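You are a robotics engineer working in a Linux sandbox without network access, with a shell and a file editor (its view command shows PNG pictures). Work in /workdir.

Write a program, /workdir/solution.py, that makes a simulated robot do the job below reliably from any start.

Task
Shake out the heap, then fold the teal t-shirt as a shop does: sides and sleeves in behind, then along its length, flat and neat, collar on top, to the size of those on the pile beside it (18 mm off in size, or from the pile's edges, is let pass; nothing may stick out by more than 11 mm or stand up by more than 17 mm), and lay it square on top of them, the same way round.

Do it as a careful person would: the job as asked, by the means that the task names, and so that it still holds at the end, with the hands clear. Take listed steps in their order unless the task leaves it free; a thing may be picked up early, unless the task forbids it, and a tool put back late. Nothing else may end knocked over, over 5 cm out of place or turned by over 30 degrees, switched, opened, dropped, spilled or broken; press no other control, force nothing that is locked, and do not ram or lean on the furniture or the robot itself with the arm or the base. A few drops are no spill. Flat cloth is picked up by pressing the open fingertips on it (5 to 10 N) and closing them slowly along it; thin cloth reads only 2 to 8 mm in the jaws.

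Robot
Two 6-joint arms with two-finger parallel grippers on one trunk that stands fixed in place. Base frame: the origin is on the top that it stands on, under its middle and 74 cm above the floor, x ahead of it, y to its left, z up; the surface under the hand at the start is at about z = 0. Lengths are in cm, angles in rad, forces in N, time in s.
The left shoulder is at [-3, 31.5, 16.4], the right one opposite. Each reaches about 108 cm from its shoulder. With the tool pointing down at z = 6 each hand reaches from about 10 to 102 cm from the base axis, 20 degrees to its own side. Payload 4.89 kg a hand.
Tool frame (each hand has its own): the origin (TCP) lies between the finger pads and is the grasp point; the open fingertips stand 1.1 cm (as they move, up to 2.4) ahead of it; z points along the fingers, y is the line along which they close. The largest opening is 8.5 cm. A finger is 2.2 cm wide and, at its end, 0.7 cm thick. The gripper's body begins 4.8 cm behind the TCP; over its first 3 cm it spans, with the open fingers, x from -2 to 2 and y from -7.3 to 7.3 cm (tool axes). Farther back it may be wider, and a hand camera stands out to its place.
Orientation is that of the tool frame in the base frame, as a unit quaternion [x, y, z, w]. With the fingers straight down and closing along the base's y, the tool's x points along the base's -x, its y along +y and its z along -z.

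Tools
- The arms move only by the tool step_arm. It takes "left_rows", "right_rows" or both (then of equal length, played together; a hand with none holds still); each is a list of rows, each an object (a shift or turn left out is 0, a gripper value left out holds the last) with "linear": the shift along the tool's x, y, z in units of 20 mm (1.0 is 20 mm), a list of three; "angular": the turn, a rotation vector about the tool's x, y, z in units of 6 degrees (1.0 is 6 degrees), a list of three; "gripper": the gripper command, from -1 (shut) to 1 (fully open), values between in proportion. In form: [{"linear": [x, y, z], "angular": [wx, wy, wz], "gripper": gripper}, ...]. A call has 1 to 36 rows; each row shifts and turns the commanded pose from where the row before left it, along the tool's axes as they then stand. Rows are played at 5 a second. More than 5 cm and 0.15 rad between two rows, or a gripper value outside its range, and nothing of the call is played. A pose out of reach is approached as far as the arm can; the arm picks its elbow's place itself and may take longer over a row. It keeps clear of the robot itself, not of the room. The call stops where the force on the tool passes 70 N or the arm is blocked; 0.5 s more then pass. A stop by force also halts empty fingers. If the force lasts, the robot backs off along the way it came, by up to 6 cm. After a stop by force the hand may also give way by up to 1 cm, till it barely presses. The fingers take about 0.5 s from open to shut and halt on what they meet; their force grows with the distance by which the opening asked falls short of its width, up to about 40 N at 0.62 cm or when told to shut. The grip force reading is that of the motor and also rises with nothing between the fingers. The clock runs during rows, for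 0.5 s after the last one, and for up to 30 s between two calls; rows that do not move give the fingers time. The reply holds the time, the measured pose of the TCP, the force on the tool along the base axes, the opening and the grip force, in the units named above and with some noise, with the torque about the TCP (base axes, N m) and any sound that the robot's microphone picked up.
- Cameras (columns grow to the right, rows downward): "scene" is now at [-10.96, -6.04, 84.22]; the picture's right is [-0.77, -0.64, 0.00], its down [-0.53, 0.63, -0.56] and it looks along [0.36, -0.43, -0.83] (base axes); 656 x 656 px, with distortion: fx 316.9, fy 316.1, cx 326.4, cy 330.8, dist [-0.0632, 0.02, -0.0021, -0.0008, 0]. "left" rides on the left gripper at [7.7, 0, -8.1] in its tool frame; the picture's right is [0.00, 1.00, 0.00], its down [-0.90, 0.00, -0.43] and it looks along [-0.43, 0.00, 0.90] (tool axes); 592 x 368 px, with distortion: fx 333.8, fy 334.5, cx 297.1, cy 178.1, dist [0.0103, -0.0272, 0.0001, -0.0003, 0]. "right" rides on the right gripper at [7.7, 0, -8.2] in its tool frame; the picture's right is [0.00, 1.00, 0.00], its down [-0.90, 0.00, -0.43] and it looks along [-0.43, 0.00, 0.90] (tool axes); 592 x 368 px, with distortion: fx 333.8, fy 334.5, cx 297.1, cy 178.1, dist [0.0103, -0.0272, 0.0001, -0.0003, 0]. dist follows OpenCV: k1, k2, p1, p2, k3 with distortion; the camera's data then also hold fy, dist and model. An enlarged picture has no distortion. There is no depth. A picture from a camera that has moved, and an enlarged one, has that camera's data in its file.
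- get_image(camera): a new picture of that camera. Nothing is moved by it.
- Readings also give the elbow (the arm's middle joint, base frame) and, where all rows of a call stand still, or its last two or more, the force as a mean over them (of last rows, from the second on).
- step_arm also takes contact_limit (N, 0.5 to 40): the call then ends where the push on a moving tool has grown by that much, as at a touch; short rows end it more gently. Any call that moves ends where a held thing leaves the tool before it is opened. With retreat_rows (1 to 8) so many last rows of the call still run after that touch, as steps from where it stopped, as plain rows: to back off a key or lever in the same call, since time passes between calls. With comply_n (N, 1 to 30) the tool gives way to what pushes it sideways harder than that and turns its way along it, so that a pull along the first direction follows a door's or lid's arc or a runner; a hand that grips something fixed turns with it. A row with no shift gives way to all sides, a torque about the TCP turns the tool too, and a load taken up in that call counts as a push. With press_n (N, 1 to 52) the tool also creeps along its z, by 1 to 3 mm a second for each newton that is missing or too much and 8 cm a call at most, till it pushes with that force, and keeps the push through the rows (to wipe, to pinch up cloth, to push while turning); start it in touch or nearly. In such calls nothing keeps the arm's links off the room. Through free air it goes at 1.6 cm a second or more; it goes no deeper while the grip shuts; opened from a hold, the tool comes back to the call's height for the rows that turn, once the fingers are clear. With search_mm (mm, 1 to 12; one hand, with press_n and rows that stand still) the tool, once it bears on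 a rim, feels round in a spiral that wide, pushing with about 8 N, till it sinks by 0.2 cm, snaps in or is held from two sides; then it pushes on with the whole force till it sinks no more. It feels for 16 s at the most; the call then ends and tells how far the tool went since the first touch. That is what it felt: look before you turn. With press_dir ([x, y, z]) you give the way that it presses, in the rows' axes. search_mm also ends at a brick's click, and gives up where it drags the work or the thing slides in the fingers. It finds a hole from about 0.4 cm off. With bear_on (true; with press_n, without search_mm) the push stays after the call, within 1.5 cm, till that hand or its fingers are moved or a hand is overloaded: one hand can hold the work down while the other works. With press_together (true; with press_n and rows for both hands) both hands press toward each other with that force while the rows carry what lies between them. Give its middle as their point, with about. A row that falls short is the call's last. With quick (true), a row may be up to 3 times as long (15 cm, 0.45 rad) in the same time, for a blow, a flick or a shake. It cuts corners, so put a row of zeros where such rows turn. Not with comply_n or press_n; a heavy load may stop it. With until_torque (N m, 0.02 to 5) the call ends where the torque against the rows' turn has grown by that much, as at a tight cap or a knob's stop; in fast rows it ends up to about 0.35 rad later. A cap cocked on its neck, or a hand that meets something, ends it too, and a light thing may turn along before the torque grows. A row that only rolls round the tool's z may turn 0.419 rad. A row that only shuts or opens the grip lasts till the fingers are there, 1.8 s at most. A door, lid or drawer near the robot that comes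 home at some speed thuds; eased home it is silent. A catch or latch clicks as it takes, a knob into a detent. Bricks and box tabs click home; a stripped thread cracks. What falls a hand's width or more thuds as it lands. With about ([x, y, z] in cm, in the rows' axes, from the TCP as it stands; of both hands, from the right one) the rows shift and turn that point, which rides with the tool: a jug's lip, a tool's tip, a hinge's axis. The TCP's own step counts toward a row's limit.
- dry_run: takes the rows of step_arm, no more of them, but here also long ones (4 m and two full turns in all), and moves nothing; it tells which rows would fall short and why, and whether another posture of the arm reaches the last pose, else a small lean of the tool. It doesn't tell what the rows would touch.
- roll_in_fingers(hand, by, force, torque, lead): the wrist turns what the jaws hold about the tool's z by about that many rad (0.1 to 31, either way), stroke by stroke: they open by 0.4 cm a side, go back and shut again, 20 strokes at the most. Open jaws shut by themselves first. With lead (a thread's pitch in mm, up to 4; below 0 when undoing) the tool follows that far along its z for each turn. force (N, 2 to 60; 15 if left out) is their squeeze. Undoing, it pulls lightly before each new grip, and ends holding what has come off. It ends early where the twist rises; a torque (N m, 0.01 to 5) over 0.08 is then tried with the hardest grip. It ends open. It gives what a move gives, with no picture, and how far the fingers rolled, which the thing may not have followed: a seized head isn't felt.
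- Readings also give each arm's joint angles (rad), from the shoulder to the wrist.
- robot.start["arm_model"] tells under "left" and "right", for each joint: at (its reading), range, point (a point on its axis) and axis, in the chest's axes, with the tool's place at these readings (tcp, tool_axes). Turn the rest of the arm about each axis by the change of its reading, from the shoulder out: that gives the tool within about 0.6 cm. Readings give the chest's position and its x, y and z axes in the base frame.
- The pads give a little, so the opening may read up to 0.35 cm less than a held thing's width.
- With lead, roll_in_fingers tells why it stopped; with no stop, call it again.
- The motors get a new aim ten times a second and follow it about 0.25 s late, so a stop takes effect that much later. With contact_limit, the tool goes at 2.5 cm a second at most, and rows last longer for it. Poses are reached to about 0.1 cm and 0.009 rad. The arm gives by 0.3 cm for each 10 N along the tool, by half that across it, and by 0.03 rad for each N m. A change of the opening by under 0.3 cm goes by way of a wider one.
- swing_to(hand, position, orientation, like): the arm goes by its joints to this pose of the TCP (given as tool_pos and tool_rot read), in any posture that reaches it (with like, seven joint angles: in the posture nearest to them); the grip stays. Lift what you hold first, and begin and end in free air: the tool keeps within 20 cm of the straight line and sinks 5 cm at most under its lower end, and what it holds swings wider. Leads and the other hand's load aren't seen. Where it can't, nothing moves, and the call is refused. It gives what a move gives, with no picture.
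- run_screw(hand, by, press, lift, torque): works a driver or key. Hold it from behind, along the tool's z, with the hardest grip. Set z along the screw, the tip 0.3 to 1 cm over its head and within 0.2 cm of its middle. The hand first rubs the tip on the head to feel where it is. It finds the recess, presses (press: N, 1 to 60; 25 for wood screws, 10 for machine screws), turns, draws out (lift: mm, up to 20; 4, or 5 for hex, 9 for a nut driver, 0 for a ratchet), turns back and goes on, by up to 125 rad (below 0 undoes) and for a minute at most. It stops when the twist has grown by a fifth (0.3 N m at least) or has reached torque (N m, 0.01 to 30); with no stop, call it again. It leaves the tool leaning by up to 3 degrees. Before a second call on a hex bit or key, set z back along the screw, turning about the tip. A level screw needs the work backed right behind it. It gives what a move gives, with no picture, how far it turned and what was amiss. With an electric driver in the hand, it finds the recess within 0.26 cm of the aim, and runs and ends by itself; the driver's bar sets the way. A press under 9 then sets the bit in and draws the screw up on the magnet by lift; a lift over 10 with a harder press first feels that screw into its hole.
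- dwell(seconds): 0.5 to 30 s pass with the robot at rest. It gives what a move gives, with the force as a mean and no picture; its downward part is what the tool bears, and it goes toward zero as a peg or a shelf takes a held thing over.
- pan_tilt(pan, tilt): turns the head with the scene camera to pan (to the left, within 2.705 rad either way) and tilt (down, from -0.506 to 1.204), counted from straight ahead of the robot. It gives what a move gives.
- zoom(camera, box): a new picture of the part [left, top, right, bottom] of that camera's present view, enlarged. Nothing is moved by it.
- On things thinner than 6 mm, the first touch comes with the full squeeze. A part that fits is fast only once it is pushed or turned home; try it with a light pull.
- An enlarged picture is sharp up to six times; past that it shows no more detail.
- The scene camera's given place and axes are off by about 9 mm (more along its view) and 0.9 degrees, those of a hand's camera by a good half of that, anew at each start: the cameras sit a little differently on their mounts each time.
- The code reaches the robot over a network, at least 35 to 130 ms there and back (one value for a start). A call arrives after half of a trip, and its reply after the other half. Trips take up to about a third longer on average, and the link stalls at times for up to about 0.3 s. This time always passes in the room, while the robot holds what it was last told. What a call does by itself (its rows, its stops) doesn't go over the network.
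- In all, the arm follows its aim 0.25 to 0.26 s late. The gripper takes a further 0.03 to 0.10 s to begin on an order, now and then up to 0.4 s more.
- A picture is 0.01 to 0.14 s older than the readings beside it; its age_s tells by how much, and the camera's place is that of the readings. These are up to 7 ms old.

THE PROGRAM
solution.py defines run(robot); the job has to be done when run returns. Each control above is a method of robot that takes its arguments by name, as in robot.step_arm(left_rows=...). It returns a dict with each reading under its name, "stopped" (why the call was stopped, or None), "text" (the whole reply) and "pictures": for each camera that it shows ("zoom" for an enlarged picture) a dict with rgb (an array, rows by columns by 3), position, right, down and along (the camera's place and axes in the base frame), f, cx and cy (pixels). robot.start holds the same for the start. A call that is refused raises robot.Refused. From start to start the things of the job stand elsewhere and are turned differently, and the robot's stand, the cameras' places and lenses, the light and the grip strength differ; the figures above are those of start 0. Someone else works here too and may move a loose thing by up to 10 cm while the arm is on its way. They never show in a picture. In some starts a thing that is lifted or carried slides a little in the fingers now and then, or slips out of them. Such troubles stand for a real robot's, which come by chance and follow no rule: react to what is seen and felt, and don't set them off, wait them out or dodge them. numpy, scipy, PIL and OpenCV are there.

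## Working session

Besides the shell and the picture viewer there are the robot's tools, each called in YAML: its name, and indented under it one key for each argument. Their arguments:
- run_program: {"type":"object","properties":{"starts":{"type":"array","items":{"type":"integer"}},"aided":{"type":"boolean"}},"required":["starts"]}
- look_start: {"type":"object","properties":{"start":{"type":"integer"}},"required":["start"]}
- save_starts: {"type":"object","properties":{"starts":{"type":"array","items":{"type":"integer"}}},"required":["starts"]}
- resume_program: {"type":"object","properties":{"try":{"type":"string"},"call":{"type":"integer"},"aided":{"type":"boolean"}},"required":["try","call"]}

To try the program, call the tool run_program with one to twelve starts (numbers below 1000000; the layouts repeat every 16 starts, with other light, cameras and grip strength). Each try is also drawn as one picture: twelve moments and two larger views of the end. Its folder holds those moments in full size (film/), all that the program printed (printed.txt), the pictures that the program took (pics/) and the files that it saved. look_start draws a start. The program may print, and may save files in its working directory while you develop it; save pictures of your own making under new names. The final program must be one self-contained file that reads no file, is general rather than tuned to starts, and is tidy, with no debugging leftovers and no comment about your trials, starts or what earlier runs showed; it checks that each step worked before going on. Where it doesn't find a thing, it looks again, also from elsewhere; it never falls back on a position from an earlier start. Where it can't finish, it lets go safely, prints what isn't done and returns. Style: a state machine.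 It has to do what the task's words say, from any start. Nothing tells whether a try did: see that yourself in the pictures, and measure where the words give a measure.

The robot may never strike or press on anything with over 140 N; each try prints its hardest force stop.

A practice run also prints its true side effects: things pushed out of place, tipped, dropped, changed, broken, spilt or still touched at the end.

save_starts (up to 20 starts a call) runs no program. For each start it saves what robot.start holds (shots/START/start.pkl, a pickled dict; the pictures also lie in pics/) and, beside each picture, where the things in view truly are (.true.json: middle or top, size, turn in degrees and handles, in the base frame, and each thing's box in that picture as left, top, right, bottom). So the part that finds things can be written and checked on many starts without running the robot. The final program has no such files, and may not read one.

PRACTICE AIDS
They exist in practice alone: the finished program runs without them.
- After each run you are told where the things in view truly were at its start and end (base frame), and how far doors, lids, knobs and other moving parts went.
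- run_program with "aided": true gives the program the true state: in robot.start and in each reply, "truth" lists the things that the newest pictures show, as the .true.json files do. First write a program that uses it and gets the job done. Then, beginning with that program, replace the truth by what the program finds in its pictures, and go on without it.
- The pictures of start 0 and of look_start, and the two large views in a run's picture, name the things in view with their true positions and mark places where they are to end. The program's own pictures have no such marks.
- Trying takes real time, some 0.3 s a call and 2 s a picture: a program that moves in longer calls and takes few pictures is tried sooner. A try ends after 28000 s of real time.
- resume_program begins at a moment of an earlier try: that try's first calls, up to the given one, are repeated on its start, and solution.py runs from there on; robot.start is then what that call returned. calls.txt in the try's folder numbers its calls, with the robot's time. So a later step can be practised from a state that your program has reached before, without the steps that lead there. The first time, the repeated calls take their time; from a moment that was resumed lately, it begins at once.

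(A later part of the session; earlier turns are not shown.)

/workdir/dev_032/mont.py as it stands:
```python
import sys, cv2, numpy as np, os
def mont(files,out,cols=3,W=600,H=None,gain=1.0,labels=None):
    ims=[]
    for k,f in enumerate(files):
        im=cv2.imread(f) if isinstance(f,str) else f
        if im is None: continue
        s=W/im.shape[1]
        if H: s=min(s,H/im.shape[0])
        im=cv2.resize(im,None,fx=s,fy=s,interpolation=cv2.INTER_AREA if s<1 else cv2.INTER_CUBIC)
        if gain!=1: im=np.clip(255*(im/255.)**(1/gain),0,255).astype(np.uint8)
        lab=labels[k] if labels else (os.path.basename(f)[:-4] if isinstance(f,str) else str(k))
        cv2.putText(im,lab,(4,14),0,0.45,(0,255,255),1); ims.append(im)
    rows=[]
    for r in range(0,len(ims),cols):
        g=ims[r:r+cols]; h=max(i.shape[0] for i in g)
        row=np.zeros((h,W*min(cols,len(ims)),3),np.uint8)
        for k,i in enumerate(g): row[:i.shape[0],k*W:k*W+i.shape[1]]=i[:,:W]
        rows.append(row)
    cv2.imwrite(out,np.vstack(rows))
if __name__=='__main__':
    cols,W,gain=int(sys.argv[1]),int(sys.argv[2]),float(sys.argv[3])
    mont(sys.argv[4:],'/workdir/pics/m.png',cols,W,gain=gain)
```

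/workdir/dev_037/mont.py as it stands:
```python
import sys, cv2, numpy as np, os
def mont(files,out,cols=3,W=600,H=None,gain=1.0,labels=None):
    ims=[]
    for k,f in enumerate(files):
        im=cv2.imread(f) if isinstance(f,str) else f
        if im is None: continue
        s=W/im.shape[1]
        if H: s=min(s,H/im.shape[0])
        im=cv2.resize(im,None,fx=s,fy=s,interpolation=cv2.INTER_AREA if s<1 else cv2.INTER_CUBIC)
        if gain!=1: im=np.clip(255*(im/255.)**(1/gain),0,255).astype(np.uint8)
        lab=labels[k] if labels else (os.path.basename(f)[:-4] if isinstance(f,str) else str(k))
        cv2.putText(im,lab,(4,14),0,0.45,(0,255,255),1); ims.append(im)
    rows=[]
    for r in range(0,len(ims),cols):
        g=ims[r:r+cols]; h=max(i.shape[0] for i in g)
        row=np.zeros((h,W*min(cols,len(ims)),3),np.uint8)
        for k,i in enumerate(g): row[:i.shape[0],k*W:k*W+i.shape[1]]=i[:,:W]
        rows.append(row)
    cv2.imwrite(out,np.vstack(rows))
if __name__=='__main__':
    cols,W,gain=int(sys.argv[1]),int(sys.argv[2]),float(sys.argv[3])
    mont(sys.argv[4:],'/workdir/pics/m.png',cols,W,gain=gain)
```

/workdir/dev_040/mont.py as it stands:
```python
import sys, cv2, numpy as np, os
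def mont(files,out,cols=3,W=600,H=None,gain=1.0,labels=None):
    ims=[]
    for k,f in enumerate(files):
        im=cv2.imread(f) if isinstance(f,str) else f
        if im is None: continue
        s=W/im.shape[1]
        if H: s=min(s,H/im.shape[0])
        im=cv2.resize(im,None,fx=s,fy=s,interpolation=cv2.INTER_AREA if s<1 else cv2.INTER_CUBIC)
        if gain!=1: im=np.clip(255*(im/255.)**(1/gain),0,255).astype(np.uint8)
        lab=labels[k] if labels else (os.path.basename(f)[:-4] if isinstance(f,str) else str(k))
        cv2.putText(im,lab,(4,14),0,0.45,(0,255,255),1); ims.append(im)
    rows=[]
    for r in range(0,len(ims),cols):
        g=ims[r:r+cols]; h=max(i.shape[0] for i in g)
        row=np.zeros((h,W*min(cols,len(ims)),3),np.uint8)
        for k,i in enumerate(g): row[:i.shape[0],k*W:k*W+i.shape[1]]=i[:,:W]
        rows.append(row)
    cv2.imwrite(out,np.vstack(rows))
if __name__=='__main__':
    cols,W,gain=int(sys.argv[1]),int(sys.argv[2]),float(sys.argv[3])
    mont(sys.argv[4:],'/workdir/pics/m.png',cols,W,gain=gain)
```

View /workdir/pics/m.png

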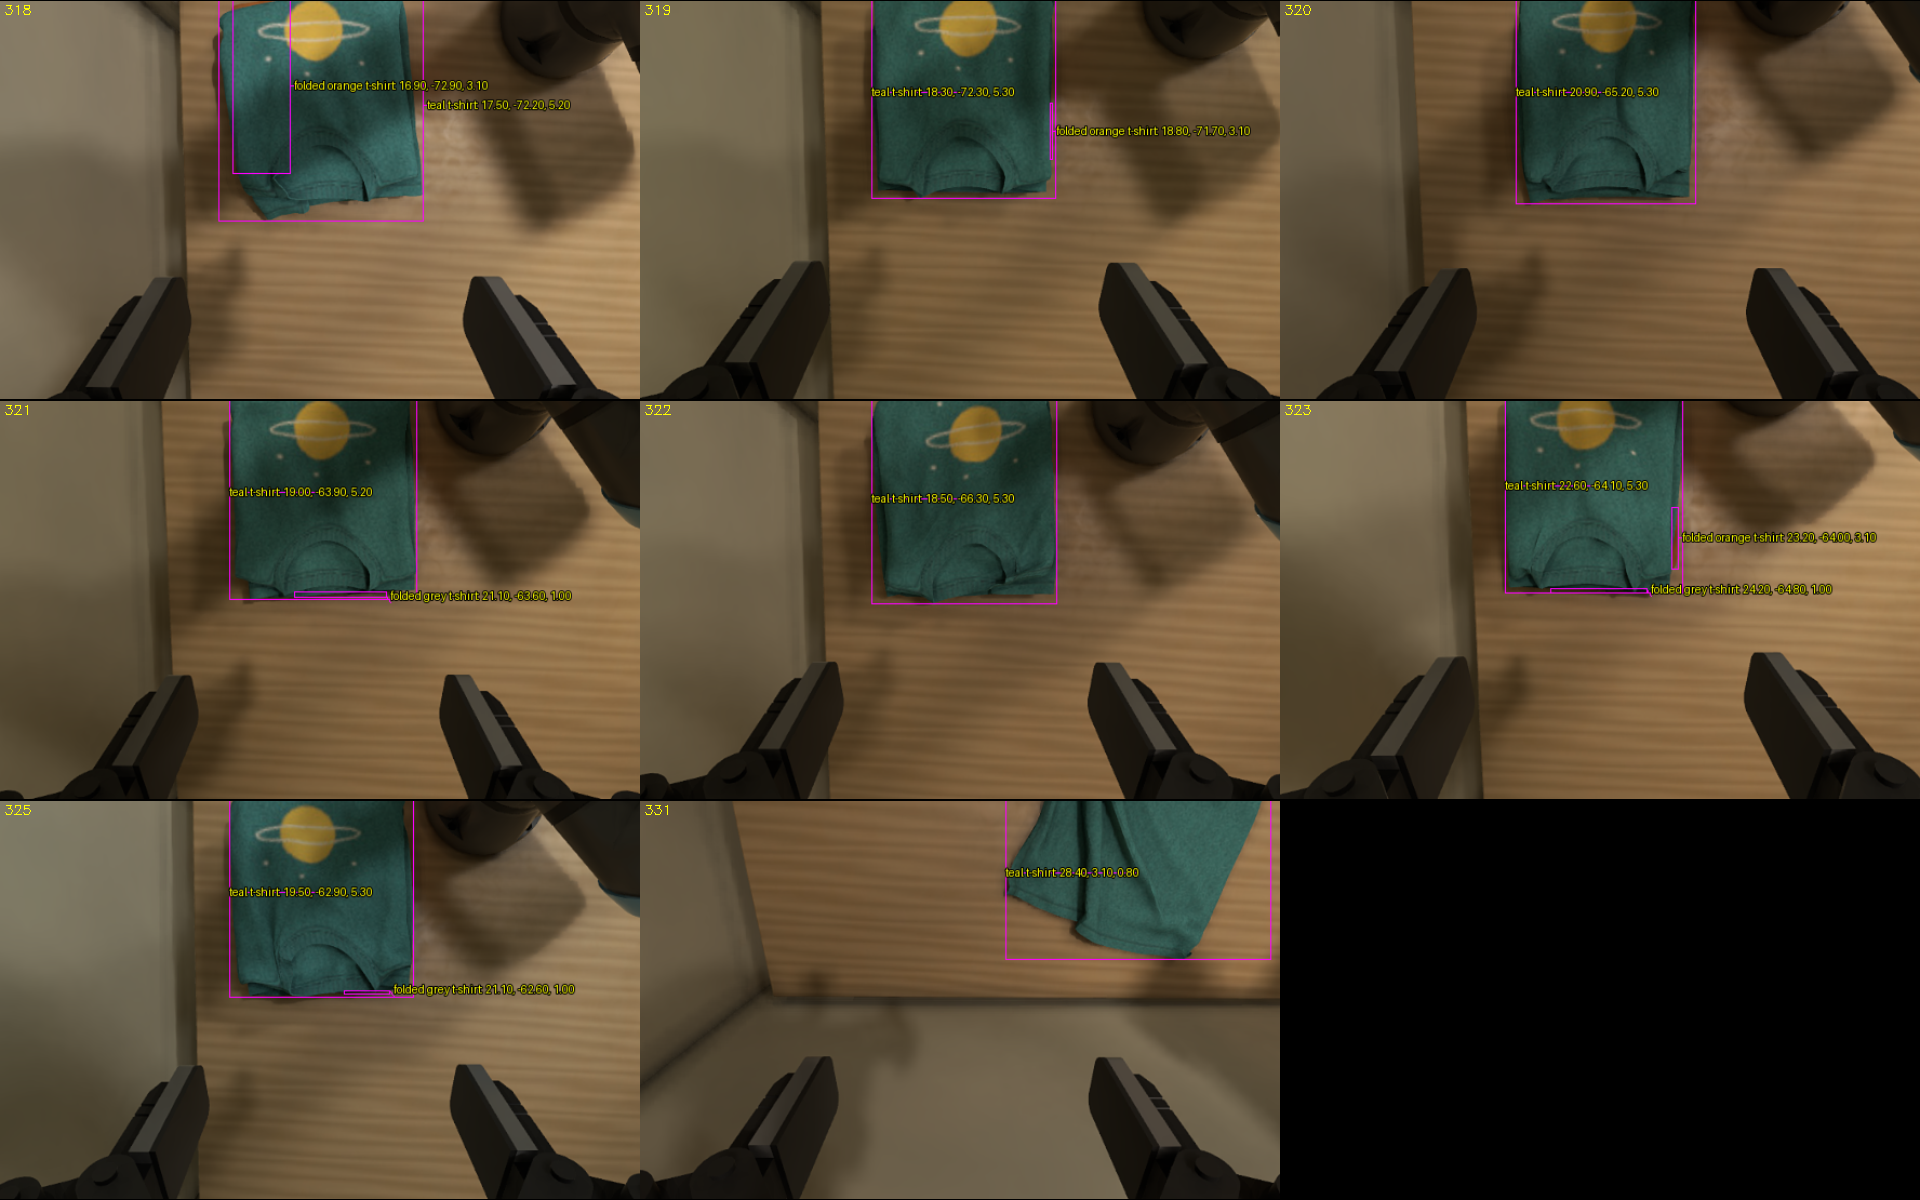

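```bash
cd /workdir && cat runs/041_start318/printed.txt | tail -n 50; ls runs/041_start318 runs/041_start318/film; ls runs/041_start318/pics | tail -n 30; sed -n 1400,1632p solution.py
```

```text
42 s: shake_out
50 s: take_far_corner
56 s: spread
71 s: inspect
  misfit flat 3.08, folded once 0.75
76 s: shake_out
84 s: take_far_corner
90 s: spread
104 s: inspect
  misfit flat 2.55, folded once 0.11
109 s: spread
124 s: inspect
  misfit flat 2.20, folded once 0.05
130 s: spread
148 s: inspect
  misfit flat 0.42, folded once 0.16
148 s: fold_first_side
164 s: check_first_side
  first fold 0.1 from its line, slope -0.016, bulge 0.3
164 s: fold_second_side
179 s: check_strip
  strip: 19.6 x 49.7 at (40.0, -0.1) heading -179, bulge 0.3
179 s: fold_length
194 s: check_piece
  folded shirt: 20.9 x 24.3 at (54.4, 0.2) heading 1, bulge 0.2; sticks out by 0.1
200 s: fetch_pile
  pile: 21.9 x 24.4 at (16.1, -72.1) heading 13, bulge 0.3
  pile: 21.5 x 24.5 at (43.1, -47.8) heading -2, bulge 0.3
  pile: 21.3 x 24.8 at (27.2, -0.7) heading 1, bulge 0.3
237 s: stack
252 s: check_stack
  on the pile: 21.6 x 24.7 at (28.2, 0.0) heading 3, bulge 0.1; 1.7 from the edges, stands up by 0.9
256 s: pat_down
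270 s: check_stack
  on the pile: 21.7 x 24.6 at (28.2, 0.0) heading 3, bulge 0.1; 1.7 from the edges, stands up by 1.0
275 s: pat_down
288 s: check_stack
  on the pile: 21.7 x 24.6 at (28.2, -0.0) heading 3, bulge 0.1; 1.6 from the edges, stands up by 0.7
293 s: return_pile
293 s: push_aside
306 s: find_stack
  pile: 21.5 x 24.1 at (35.7, -71.0) heading 0, bulge 0.1
308 s: return_pile
308 s: push_along
316 s: find_stack
  pile: 21.7 x 24.0 at (17.7, -72.6) heading 7, bulge 0.1
317 s: return_pile
317 s: finish
319 s: report
Done: the folded shirt lies square on the pile.
runs/041_start318:
calls.txt
film
film.png
pics
printed.txt
solution.py

runs/041_start318/film:
00_0s.png
01_11s.png
02_40s.png
03_58s.png
04_75s.png
05_100s.png
06_120s.png
07_152s.png
08_179s.png
09_213s.png
10_268s.png
11_319s.png
164_right.json
164_right.png
173_right.json
173_right.png
182_right.json
182_right.png
184_right.json
184_right.png
186_zoom.json
186_zoom.png
188_left.json
188_left.png
189_right.json
189_right.png
199_right.json
199_right.png
201_right.json
201_right.png
210_right.json
210_right.png
212_right.json
212_right.png
221_right.json
221_right.png
223_right.json
223_right.png
230_right.json
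230_right.png
236_right.json
236_right.png
        if abs(off) > 1.5 or abs(slope) > 0.075 or bulge > 1.0:
            raise Setback("the first side is not folded cleanly")
        self.centre, self.axis = self.centre + out * off, unit(self.axis + slope * out)
        self.resume = self.check_first_side
        return self.fold_second_side

    def fold_second_side(self):
        self.fold_side("left")
        return self.check_strip

    def check_strip(self):
        self.resume = self.inspect
        self.shirt = self.overview(0.8)
        strip = Box.fit(self.shirt, self.axis)
        print("  strip:", strip)
        if strip.length < 30:
            return self.check_piece
        if not -1.6 < strip.width - 2 * self.fold_line() < 2.1 or strip.bulge > 1.4 or strip.length < 44:
            raise Setback("the sides are not folded cleanly")
        self.resume = self.check_strip
        return self.fold_length

    def corner_grips(self, shirt, box, d, inset, bite):
        """For each hand a grip on a folded piece's end toward d, the inset from its side."""
        grips = {}
        for hand in HANDS:
            out = left_of(d) * np.sign(left_of(d)[1]) * SIDE[hand]
            side = (shirt.reach(box.centre, out, d * (box.length / 2 - 5.5)) - box.centre) @ out
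            xy = shirt.reach(box.centre, d, out * (side - inset))
            grips[hand] = Grip(xy, d, jaw_yaw(d, -90 * SIDE[hand]), bite, by_mast=True)
        return grips

    def fold_length(self):
        """Folds the shoulders over onto the hem, which turns the collar up; a low arc keeps the sleeves in."""
        worker, shirt = self.worker, self.shirt
        strip = Box.fit(shirt, self.axis)
        axis, bite = strip.axis, worker.bite(4.2)
        hem, shoulders = (self.corner_grips(shirt, strip, s * axis, 1.9, bite) for s in (-1, 1))
        ends = worker.locate(hem, shirt, thickness=0.6)
        worker.pinch(shoulders, shirt, thickness=0.6, press=9)
        start, end = worker.pair()[0], (ends["left"] + ends["right"]) / 2 + (bite - 0.7) * axis
        way = unit(end - start)
        mirrored = {h: worker.at[h][:2] + way * ((start + end - 2 * worker.at[h][:2]) @ way) for h in HANDS}
        worker.arc(mirrored, every(HANDS, 1.9), 12, -16 * X, peak=0.24, sharpness=0.9)
        worker.release(every(HANDS, -axis), 3.5)
        worker.park()
        self.tucks = 0
        return self.check_piece

    def check_piece(self):
        """Measures the shirt folded on the table; one that is not of the pile's size must be spread again."""
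        self.resume = self.inspect
        self.shirt = self.overview(1.0)
        self.piece, _, patches = self.measure(see_shirt, self.shirt.centre, 1.0)
        self.tab = worst_tab(patches, self.piece)
        print("  folded shirt: %s; sticks out by %.1f" % (self.piece, self.tab[0]))
        if 0.8 < self.tab[0] < 3.5 and self.tucks < 2:
            return self.tuck_in
        fault = self.fault_of(self.piece, patches, easing=0.5)
        if fault:
            raise Setback("the folded shirt " + fault)
        self.resume = self.check_piece
        return self.fetch_pile

    def tuck_in(self):
        self.resume, self.tucks = self.check_piece, self.tucks + 1
        length, xy, out = self.tab
        self.worker.park()
        self.worker.tuck("left" if out[1] > 0 else "right", xy, out, length)
        return self.check_piece

    def fault_of(self, piece, patches, easing=0.0):
        """What is wrong with the folded shirt itself, if anything; easing is how much it may yet widen."""
        if not any(patch.front is not None and (patch.front - piece.centre) @ piece.axis < 0 for patch in patches):
            return "does not lie collar up"
        if abs(piece.width + easing - self.pile.width) > 1.8 or abs(piece.length - self.pile.length) > 1.8 + easing:
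            return "is not of the pile's size"
        return "has an edge that sticks out" if max(piece.bulge, worst_tab(patches, piece)[0]) > 1.1 else None

    # ---- states: onto the pile

    def fetch_pile(self):
        """Slides the pile in between the robot and the folded shirt, where both hands reach it."""
        piece = self.piece
        goal = piece.centre - piece.axis * ((piece.length + self.pile.length) / 2 + FINGER_ROOM)
        goal += piece.axis * max(0, MAST_RADIUS + 0.6 + self.pile.length / 2 - goal @ piece.axis)
        self.look_at_pile(self.pile.centre)
        if self.in_lane(self.pile.centre):
            self.set_pile_aside()
        for _ in range(3):
            self.slide_pile(goal, piece.axis)
            top, pictures, patches = self.measure(see_pile, goal, PILE_HEIGHT - 1)
            self.pile = top.grown(PILE_RIM)
            print("  pile:", self.pile)
            collar = np.mean([collar_score(*view, PILE_HEIGHT) for view in zip(pictures, patches)])
            if collar < 0.8:
                print("  the pile's collar faces the robot, and the shirt cannot be drawn onto it that way")
                return self.give_up
            along, across = turned(self.pile.centre - goal, -np.radians(heading(piece.axis)))
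            if -2.5 < along < 0.7 and abs(across) < 1.3 and self.pile.axis @ piece.axis > 0.997:
                self.worker.park()
                return self.stack
        raise Setback("the pile did not come along")

    def stack(self):
        """Takes the folded shirt by its fold and draws it up onto the pile."""
        worker, pile = self.worker, self.pile
        shirt = self.overview(1.0)
        piece = Box.fit(shirt, X)
        if np.linalg.norm(piece.corners() - Box.fit(self.shirt, X).corners(), axis=1).max() > 0.9:
            raise Setback("the folded shirt has been disturbed")
        worker.pinch(self.corner_grips(shirt, piece, -piece.axis, 2.4, worker.bite(2.9)), shirt, thickness=1.0, press=9)
        middle, turn, _ = worker.pair()
        swing = heading(pile.axis) - heading(self.piece.axis)
        goal = pile.centre + 0.3 * pile.axis + turned(middle - self.piece.centre, np.radians(swing))
        self.resume, self.pats = self.check_stack, 0
        worker.both(middle - piece.axis, 7, turn, step=2.2)
        worker.both(goal + 20 * pile.axis, 11, turn + swing, step=2.4)
        worker.both(goal + 10 * pile.axis, 11, turn + swing, step=2.4).go()
        worker.check_hold()
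        worker.both(goal, PILE_HEIGHT + 2.3, turn + swing, lean=(12, 0), step=1.8).wait().by(HANDS, z=-1, rows=2)
        worker.release(every(HANDS, -pile.axis), 2)
        worker.park()
        return self.check_stack

    def check_stack(self):
        """Measures the shirt on the pile. A hump is patted down; a shirt that is not neat is folded anew."""
        pile, self.resume = self.pile, self.inspect
        top, pictures, patches = self.measure(see_shirt, pile.centre, PILE_HEIGHT + 1.0)
        edges = np.mean([pile.beyond(patch.outline).max() for patch in patches])
        edges = max(edges, abs(pile.beyond(top.corners())).max())
        self.hump, rise = highest_hump(pictures, top, PILE_HEIGHT + 2.4)
        print("  on the pile: %s; %.1f from the edges, stands up by %.1f" % (top, edges, rise))
        self.fault = self.fault_of(top, patches) or ("does not lie square on the pile" if edges > 1.8 else None)
        if not self.fault and rise > 0.9 and self.pats < 2:
            return self.pat_down
        self.fault = self.fault or ("does not lie flat" if rise > 1.6 else None)
        if self.fault and self.visits["stack"] < 4:
            raise Setback("the shirt " + self.fault)
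        self.stacked, self.resume = True, self.find_stack
        return self.return_pile

    def pat_down(self):
        self.resume, self.pats = self.check_stack, self.pats + 1
        self.worker.park()
        self.worker.pat("left" if self.hump[1] > self.pile.centre[1] else "right", self.hump, PILE_HEIGHT)
        return self.check_stack

    # ---- states: the pile goes home

    def return_pile(self):
        """Chooses the next push: sideways to the pile's lane, then along the lane."""
        x, y = self.pile.centre
        if abs(y - self.lane()) > 3.5 and x > self.worker.base[self.pile_hand][0] + self.pile.length / 3:
            return self.push_aside
        return self.push_along if x > self.home.centre[0] + 2 else self.finish

    def push_pile(self, path, face, reach):
        """Pushes the pile along a path of (centre, heading), at the edge that lies that far off at the face's angle."""
        path = [(self.pile.centre, heading(self.pile.axis)), *path]
        self.worker.push(self.pile_hand, [(centre + reach * toward(angle + face) + 0.6 * toward(angle), angle + face)
                                          for centre, angle in path])
        self.pile = self.pile.moved(path[-1][0], toward(path[-1][1]))
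        return self.find_stack

    def push_aside(self):
        """Where the pile has to get round the arm's base, it is turned so as to be pushed square on."""
        (x, y), lane, base = self.pile.centre, self.lane(), self.worker.base[self.pile_hand]
        way, path = np.sign(lane - y), []
        if way * y - self.pile.width < way * base[1] < way * lane:
            passing = np.array([max(x, base[0] + PASSING), base[1]])
            if way * y + 10 < way * base[1]:
                slant = heading(passing - (x, y)) - 90 * way
                path = [((passing + 2 * self.pile.centre) / 3, slant), (passing, slant)]
            x = passing[0] - 1
        return self.push_pile([*path, (np.array([x + 2, lane]), 0.0)], -90 * way, self.pile.width / 2)

    def push_along(self):
        goal = np.array([self.home.centre[0], self.lane()])
        halfway = np.array([(goal[0] + self.pile.centre[0]) / 2, goal[1]])
        turn = np.clip(heading(self.home.axis), -8, 8) / 2
        return self.push_pile([(halfway, 0.0), (goal, turn)], 0, self.pile.length / 2 + 0.6)

    def find_stack(self):
        patch = self.close_look("pile", see_shirt, self.pile_hand, self.pile.centre, PILE_HEIGHT + 1.2)
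        top = Box.fit(patch, self.pile.axis)
        print("  pile:", top)
        self.pile = self.pile.moved(top.centre, top.axis)
        return self.return_pile

    def finish(self):
        self.worker.by([self.pile_hand], 10 * X, 6).go()
        return self.report

    def report(self):
        """Says what is not done, if anything."""
        undone = ["the shirt " + self.fault] if self.fault else []
        if self.pile_moved and (np.linalg.norm(self.pile.centre - self.home.centre) > 4.5
                                or self.pile.axis @ self.home.axis < 0.9):
            undone.append("the pile is not back in its place")
        print("Not done: %s." % "; ".join(undone) if undone else "Done: the folded shirt lies square on the pile.")

    # ---- states: when things go wrong

    def recover(self):
        self.worker.let_go(PILE_HEIGHT * self.pile_moved)
        if min(self.worker.reading[h + "_opening"] for h in HANDS) < OPEN / 2:
            print("  a gripper no longer opens")
            return self.give_up
        self.retried.append(self.resume)
        if self.retried[-3:] == [self.resume] * 3 and self.resume not in (self.survey, self.find_stack):
            self.retried.clear()
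            return self.inspect
        return self.resume

    def give_up(self):
        """Lets go, and puts the pile back if it is bare."""
        self.fault = (self.fault or "was not seen in its place") if self.stacked else "is not folded and on the pile"
        try:
            self.worker.let_go(PILE_HEIGHT * self.pile_moved)
            if self.pile_moved and not self.stacked:
                self.look_at_pile(self.pile.centre)
                if self.in_front(self.pile.centre):
                    self.set_pile_aside()
                self.slide_pile(self.home.centre)
                self.worker.park()
        except (Setback, self.worker.robot.Refused) as setback:
            print("  setback:", setback)
        return self.report


def run(robot):
    Job(robot).run()
```

```bash
cd /workdir && python3 -c "
import sys; sys.path.insert(0,'dev')
import mont
d='runs/041_start318/'
mont.mont([d+'pics/221_right.png',d+'pics/223_right.png',d+'pics/230_right.png',d+'pics/236_right.png'],'pics/m2.png',2,900,gain=1.3)
"; cmp solution.py runs/041_start318/solution.py && echo same; cat runs/041_start318/pics/236_right.json; grep -n "^class Plan" -A45 solution.py; grep -n "^def see_shirt" -A30 solution.py; grep -n "^def worst_tab" -A30 solution.py; grep -n "^class Box" -A70 solution.py; grep -n "def picture" -A14 solution.py; cat dev/ov.py | head -40
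```

```text
same
{"position": [14.33, -72.29, 42.46], "right": [-0.0046, 1.0, -0.0028], "down": [0.9949, 0.0049, 0.1005], "along": [0.1005, -0.0024, -0.9949], "f": 333.8, "cx": 297.1, "cy": 178.1, "fy": 334.5, "dist": [0.0103, -0.0272, 0.0001, -0.0003, 0], "model": "radial", "age_s": 0.091}255:class Plan:
256-    """A level grid onto which pictures are redrawn as if seen from straight above."""
257-
258-    def __init__(self, low, high, cell):
259-        self.low, self.cell = np.array(low, float), cell
260-        self.xy = np.stack(np.meshgrid(*(np.arange(a, b, cell) for a, b in zip(low, high)), indexing="ij"), -1)
261-
262-    @classmethod
263-    def around(cls, xy, radius, cell):
264-        return cls(np.subtract(xy, radius), np.add(xy, radius + 1e-6), cell)
265-
266-    def view(self, picture, z):
267-        pixels = project(picture, np.dstack([self.xy, np.full(self.xy.shape[:2], z)]))
268-        return cv2.remap(picture["rgb"], pixels[..., 0], pixels[..., 1], cv2.INTER_LINEAR)
269-
270-    def sample(self, field, xy):
271-        return ndimage.map_coordinates(field, np.moveaxis((xy - self.low) / self.cell, -1, 0), order=1, mode="nearest")
272-
273-    def distance(self, mask):
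274-        """Distance to the mask's outline, below zero inside it."""
275-        inside, outside = (cv2.distanceTransform(m.astype(np.uint8), cv2.DIST_L2, cv2.DIST_MASK_PRECISE)
276-                           for m in (mask, ~mask))
277-        return np.clip(np.where(mask, 0.5 - inside, outside - 0.5) * self.cell, -99, 99)
278-
279-
280-def chroma(rgb, cast=(0.0, 0.0)):
281-    """Red and blue against green, on a log scale, and the green itself."""
282-    red, green, blue = np.moveaxis(cv2.GaussianBlur(rgb.astype(np.float32), (0, 0), 0.8) + 2, -1, 0)
283-    return np.log(red / green) - cast[0], np.log(blue / green) - cast[1], green
284-
285-
286-def colour_cast(picture):
287-    """How far this camera's colours are off, judged by the wood in front of the robot."""
288-    red, blue, _ = chroma(Plan((15, -40), (54, 40), 0.5).view(picture, 0))
289-    wood = (red > 0.06) & (red < 0.42) & (blue < -0.2)
290-    return np.array([np.median(red[wood]), np.median(blue[wood])]) - WOOD if wood.sum() > 200 else np.zeros(2)
291-
292-
293-def morph(mask, operation, size):
294-    return cv2.morphologyEx(mask.astype(np.uint8), operation, np.ones((size, size), np.uint8)) > 0
295-
296-
297-def main_parts(mask):
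298-    labels, count = ndimage.label(morph(mask, cv2.MORPH_OPEN, 3))
299-    sizes = np.bincount(labels.ravel())[1:]
300-    return np.isin(labels, 1 + np.flatnonzero(sizes > 0.08 * sizes.max())) if count else labels > 0
366:def see_shirt(picture, plan, z=0.5):
367-    teal, yellow, orange, wood = colours(plan.view(picture, z), picture["cast"])
368-    if teal.sum() * plan.cell ** 2 < 8:
369-        return None
370-    shirt = Patch(plan, teal, wood | orange)
371-    if yellow.sum() * plan.cell ** 2 > 1.5:
372-        shirt.front = plan.xy[yellow].mean(0)
373-    return shirt
374-
375-
376-def see_pile(picture, plan, z):
377-    _, _, orange, wood = colours(plan.view(picture, z), picture["cast"])
378-    return Patch(plan, orange, wood) if orange.sum() * plan.cell ** 2 > 25 else None
379-
380-
381-def table_end(picture, origin, d, farthest):
382-    """How far from the origin the wood ends along d, or the farthest if it goes on."""
383-    steps = np.arange(0, farthest, 0.25)
384-    xy = origin + steps[:, None, None] * d + np.arange(-14, 14, 0.5)[:, None] * left_of(d)
385-    pixels = project(picture, np.dstack([xy, np.zeros(xy.shape[:2])]))
386-    red, blue, _ = chroma(cv2.remap(picture["rgb"], pixels[..., 0], pixels[..., 1], cv2.INTER_LINEAR), picture["cast"])
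387-    wood = ((red - blue > 0.54) & (red > 0.12)).mean(1) > 0.12
388-    ends = np.flatnonzero(morph(wood[:, None], cv2.MORPH_OPEN, 7))
389-    return steps[ends[-1]] if len(ends) else 0.0
390-
391-
392-class Box:
393-    """The rectangle that a folded piece fills; bulge tells how far anything sticks out of its sides."""
394-
395-    def __init__(self, centre, axis, width, length, bulge=0.0):
396-        self.centre, self.axis, self.width, self.length, self.bulge = centre, axis, width, length, bulge
441:def worst_tab(patches, box):
442-    """How far a loose end sticks out of a folded piece's side, where its foot is, and the way out there."""
443-    stations = np.arange(-0.4 * box.length, 0.4 * box.length, 0.6)
444-    outlines = [patch.outline - Box.fit(patch, box.axis).centre for patch in patches]
445-    tabs = []
446-    for out in (left_of(box.axis), -left_of(box.axis)):
447-        edge = np.mean([[(o @ out)[abs(o @ box.axis - v) < 0.35].max(initial=0) for v in stations] for o in outlines], 0)
448-        foot = ndimage.grey_opening(edge, 17, mode="nearest")
449-        k = (edge - foot).argmax()
450-        tabs.append((edge[k] - foot[k], box.centre + stations[k] * box.axis + foot[k] * out, out))
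451-    return max(tabs, key=lambda tab: tab[0])
452-
453-
454-def collar_score(picture, patch, z):
455-    """How much more the seams of a collar show at a piece's forward end than at the other; above 1 if it is there."""
456-    box = Box.fit(patch, X)
457-    plan = Plan.around(box.centre, 18, 0.15)
458-    shade = np.log(chroma(plan.view(picture, z))[2])
459-    seams = np.minimum(abs(cv2.GaussianBlur(shade, (0, 0), 1.5) - cv2.GaussianBlur(shade, (0, 0), 5)), 0.04)
460-    along, across = (plan.xy - box.centre) @ box.axis, (plan.xy - box.centre) @ left_of(box.axis)
461-    ahead, behind = (seams[(abs(s * along - box.length / 2 + 5.5) < 3) & (abs(across) < 5)].mean() for s in (1, -1))
462-    return ahead / behind
463-
464-
465-def highest_hump(pictures, box, z):
466-    """Where a folded piece stands up most over its general level and by how much, by the parallax of two views."""
467-    def blurred(image, sigma):
468-        return cv2.GaussianBlur(image, (0, 0), sigma)
469-
470-    def grain(picture):
471-        shade = np.log(plan.view(picture, z).sum(-1, np.float32) + 6)
392:class Box:
393-    """The rectangle that a folded piece fills; bulge tells how far anything sticks out of its sides."""
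394-
395-    def __init__(self, centre, axis, width, length, bulge=0.0):
396-        self.centre, self.axis, self.width, self.length, self.bulge = centre, axis, width, length, bulge
397-
398-    @classmethod
399-    def fit(cls, patch, axis):
400-        """The rectangle whose axis lies nearest to the given one; a corner of the patch may be hidden."""
401-        def gaps(angle):
402-            outline = turned(patch.outline, -np.radians(angle))
403-            return np.minimum(abs(outline - np.percentile(outline, (4, 96), axis=0)[:, None]).min((0, 2)), 1).sum()
404-
405-        centre, axis = patch.centre, toward(nearest(min(range(90), key=gaps), heading(axis), 90))
406-        for _ in range(2):
407-            along, across = (patch.outline - centre) @ axis, (patch.outline - centre) @ left_of(axis)
408-            first, last = np.percentile(along, (1, 99))
409-            centre, length = centre + axis * (first + last) / 2, last - first
410-            left, right = (patch.side(centre, s * left_of(axis), axis, (-0.36 * length, 0.36 * length)) for s in (1, -1))
411-            bulge = max(across.max() - left[0], -across.min() - right[0])
412-            centre = centre + left_of(axis) * (left[0] - right[0]) / 2
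413-            axis = unit(axis + left_of(axis) * (left[1] - right[1]) / 2)
414-        return cls(centre, axis, left[0] + right[0], length, bulge)
415-
416-    @classmethod
417-    def mean(cls, boxes):
418-        parts = [np.mean([getattr(b, name) for b in boxes], 0) for name in ("centre", "axis", "width", "length", "bulge")]
419-        return cls(parts[0], unit(parts[1]), *parts[2:])
420-
421-    def grown(self, rim):
422-        return Box(self.centre, self.axis, self.width + 2 * rim, self.length + 2 * rim, self.bulge)
423-
424-    def moved(self, centre, axis):
425-        return Box(np.asarray(centre, float), axis, self.width, self.length)
426-
427-    def beyond(self, xy):
428-        """How far points lie outside the rectangle; below zero inside it."""
429-        offset = xy - self.centre
430-        return np.maximum(abs(offset @ self.axis) - self.length / 2, abs(offset @ left_of(self.axis)) - self.width / 2)
431-
432-    def corners(self):
433-        return np.array([self.centre + (a * self.length * self.axis + b * self.width * left_of(self.axis)) / 2
434-                         for a in (1, -1) for b in (1, -1)])
435-
436-    def __str__(self):
437-        return "%.1f x %.1f at (%.1f, %.1f) heading %.0f, bulge %.1f" % (
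438-            self.width, self.length, *self.centre, heading(self.axis), self.bulge)
439-
440-
441-def worst_tab(patches, box):
442-    """How far a loose end sticks out of a folded piece's side, where its foot is, and the way out there."""
443-    stations = np.arange(-0.4 * box.length, 0.4 * box.length, 0.6)
444-    outlines = [patch.outline - Box.fit(patch, box.axis).centre for patch in patches]
445-    tabs = []
446-    for out in (left_of(box.axis), -left_of(box.axis)):
447-        edge = np.mean([[(o @ out)[abs(o @ box.axis - v) < 0.35].max(initial=0) for v in stations] for o in outlines], 0)
448-        foot = ndimage.grey_opening(edge, 17, mode="nearest")
449-        k = (edge - foot).argmax()
450-        tabs.append((edge[k] - foot[k], box.centre + stations[k] * box.axis + foot[k] * out, out))
451-    return max(tabs, key=lambda tab: tab[0])
452-
453-
454-def collar_score(picture, patch, z):
455-    """How much more the seams of a collar show at a piece's forward end than at the other; above 1 if it is there."""
456-    box = Box.fit(patch, X)
457-    plan = Plan.around(box.centre, 18, 0.15)
458-    shade = np.log(chroma(plan.view(picture, z))[2])
459-    seams = np.minimum(abs(cv2.GaussianBlur(shade, (0, 0), 1.5) - cv2.GaussianBlur(shade, (0, 0), 5)), 0.04)
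460-    along, across = (plan.xy - box.centre) @ box.axis, (plan.xy - box.centre) @ left_of(box.axis)
461-    ahead, behind = (seams[(abs(s * along - box.length / 2 + 5.5) < 3) & (abs(across) < 5)].mean() for s in (1, -1))
462-    return ahead / behind
225:    def picture(self, camera, box=None):
226-        if box is None:
227-            picture = self.call("get_image", camera=camera)["pictures"][camera]
228-        else:
229-            picture = self.call("zoom", camera=camera, box=list(box))["pictures"]["zoom"]
230-        if camera not in self.cast:
231-            self.cast[camera] = colour_cast(picture)
232-        return {**picture, "cast": self.cast[camera]}
233-
234-
235-# -------------------------------------------------------------------- seeing
236-
237-WOOD = np.array([0.24, -0.42])
238-
239-
--
740:    def picture_from_above(self, hand, xy, yaw, tilt, height=30):
741-        d = toward(yaw)
742-        self.fast({hand: self.with_room(hand, pose(xy + 2 * d, height, yaw, tilt * d), 32)}, {hand: OPEN}).go()
743-        return self.picture(hand)
744-
745-    def aim(self, hand, shirt, xy, z):
746-        """The shift that brings the known outline near xy onto what the hand's camera sees."""
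747-        plan = Plan.around(xy, 13, 0.15)
748-        seen = see_shirt(self.picture(hand), plan, z)
749-        known = shirt.edge[np.linalg.norm(shirt.edge - xy, axis=1) < 7.5]
750-        if seen is None or plan.sample(seen.outside, xy[None])[0] > 5:
751-            raise Setback("the shirt is not under the hand")
752-        if len(known) < 10:
753-            return 0 * X
754-        shifts = Plan.around((0, 0), 4, 0.2).xy.reshape(-1, 2)
# ov.py out x0 x1 y0 y1 res z cols files...
import sys,pickle,numpy as np,cv2
exec(open('/workdir/dev/p0_head.py').read()); exec(open('/workdir/dev/p1_see.py').read())
sys.path.insert(0,'/workdir/dev'); from mont import mont
def ortho(p,x0,x1,y0,y1,res,z):
    P=Plan((x0,y0),(x1,y1),res); im=P.view(p,z)[::-1,::-1,::-1].copy(); im=np.clip(255*(im/255.)**(1/1.3),0,255).astype(np.uint8)
    for x in range(int(np.ceil(x0/5))*5,int(x1),5):
        for y in range(int(np.ceil(y0/5))*5,int(y1),5): cv2.circle(im,(int((y1-y)/res),int((x1-x)/res)),1,(255,255,255) if x%10 or y%10 else (0,0,255),-1)
    return im
if __name__=='__main__':
    a=list(map(float,sys.argv[2:8])); F=sys.argv[9:]; ims=[ortho(pickle.load(open(f,'rb')),*a) for f in F]
    mont(ims,'/workdir/pics/%s.png'%sys.argv[1],int(sys.argv[8]),ims[0].shape[1],labels=[f.split('/')[-2][:3]+f.split('start')[-1][:-4] for f in F])
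```

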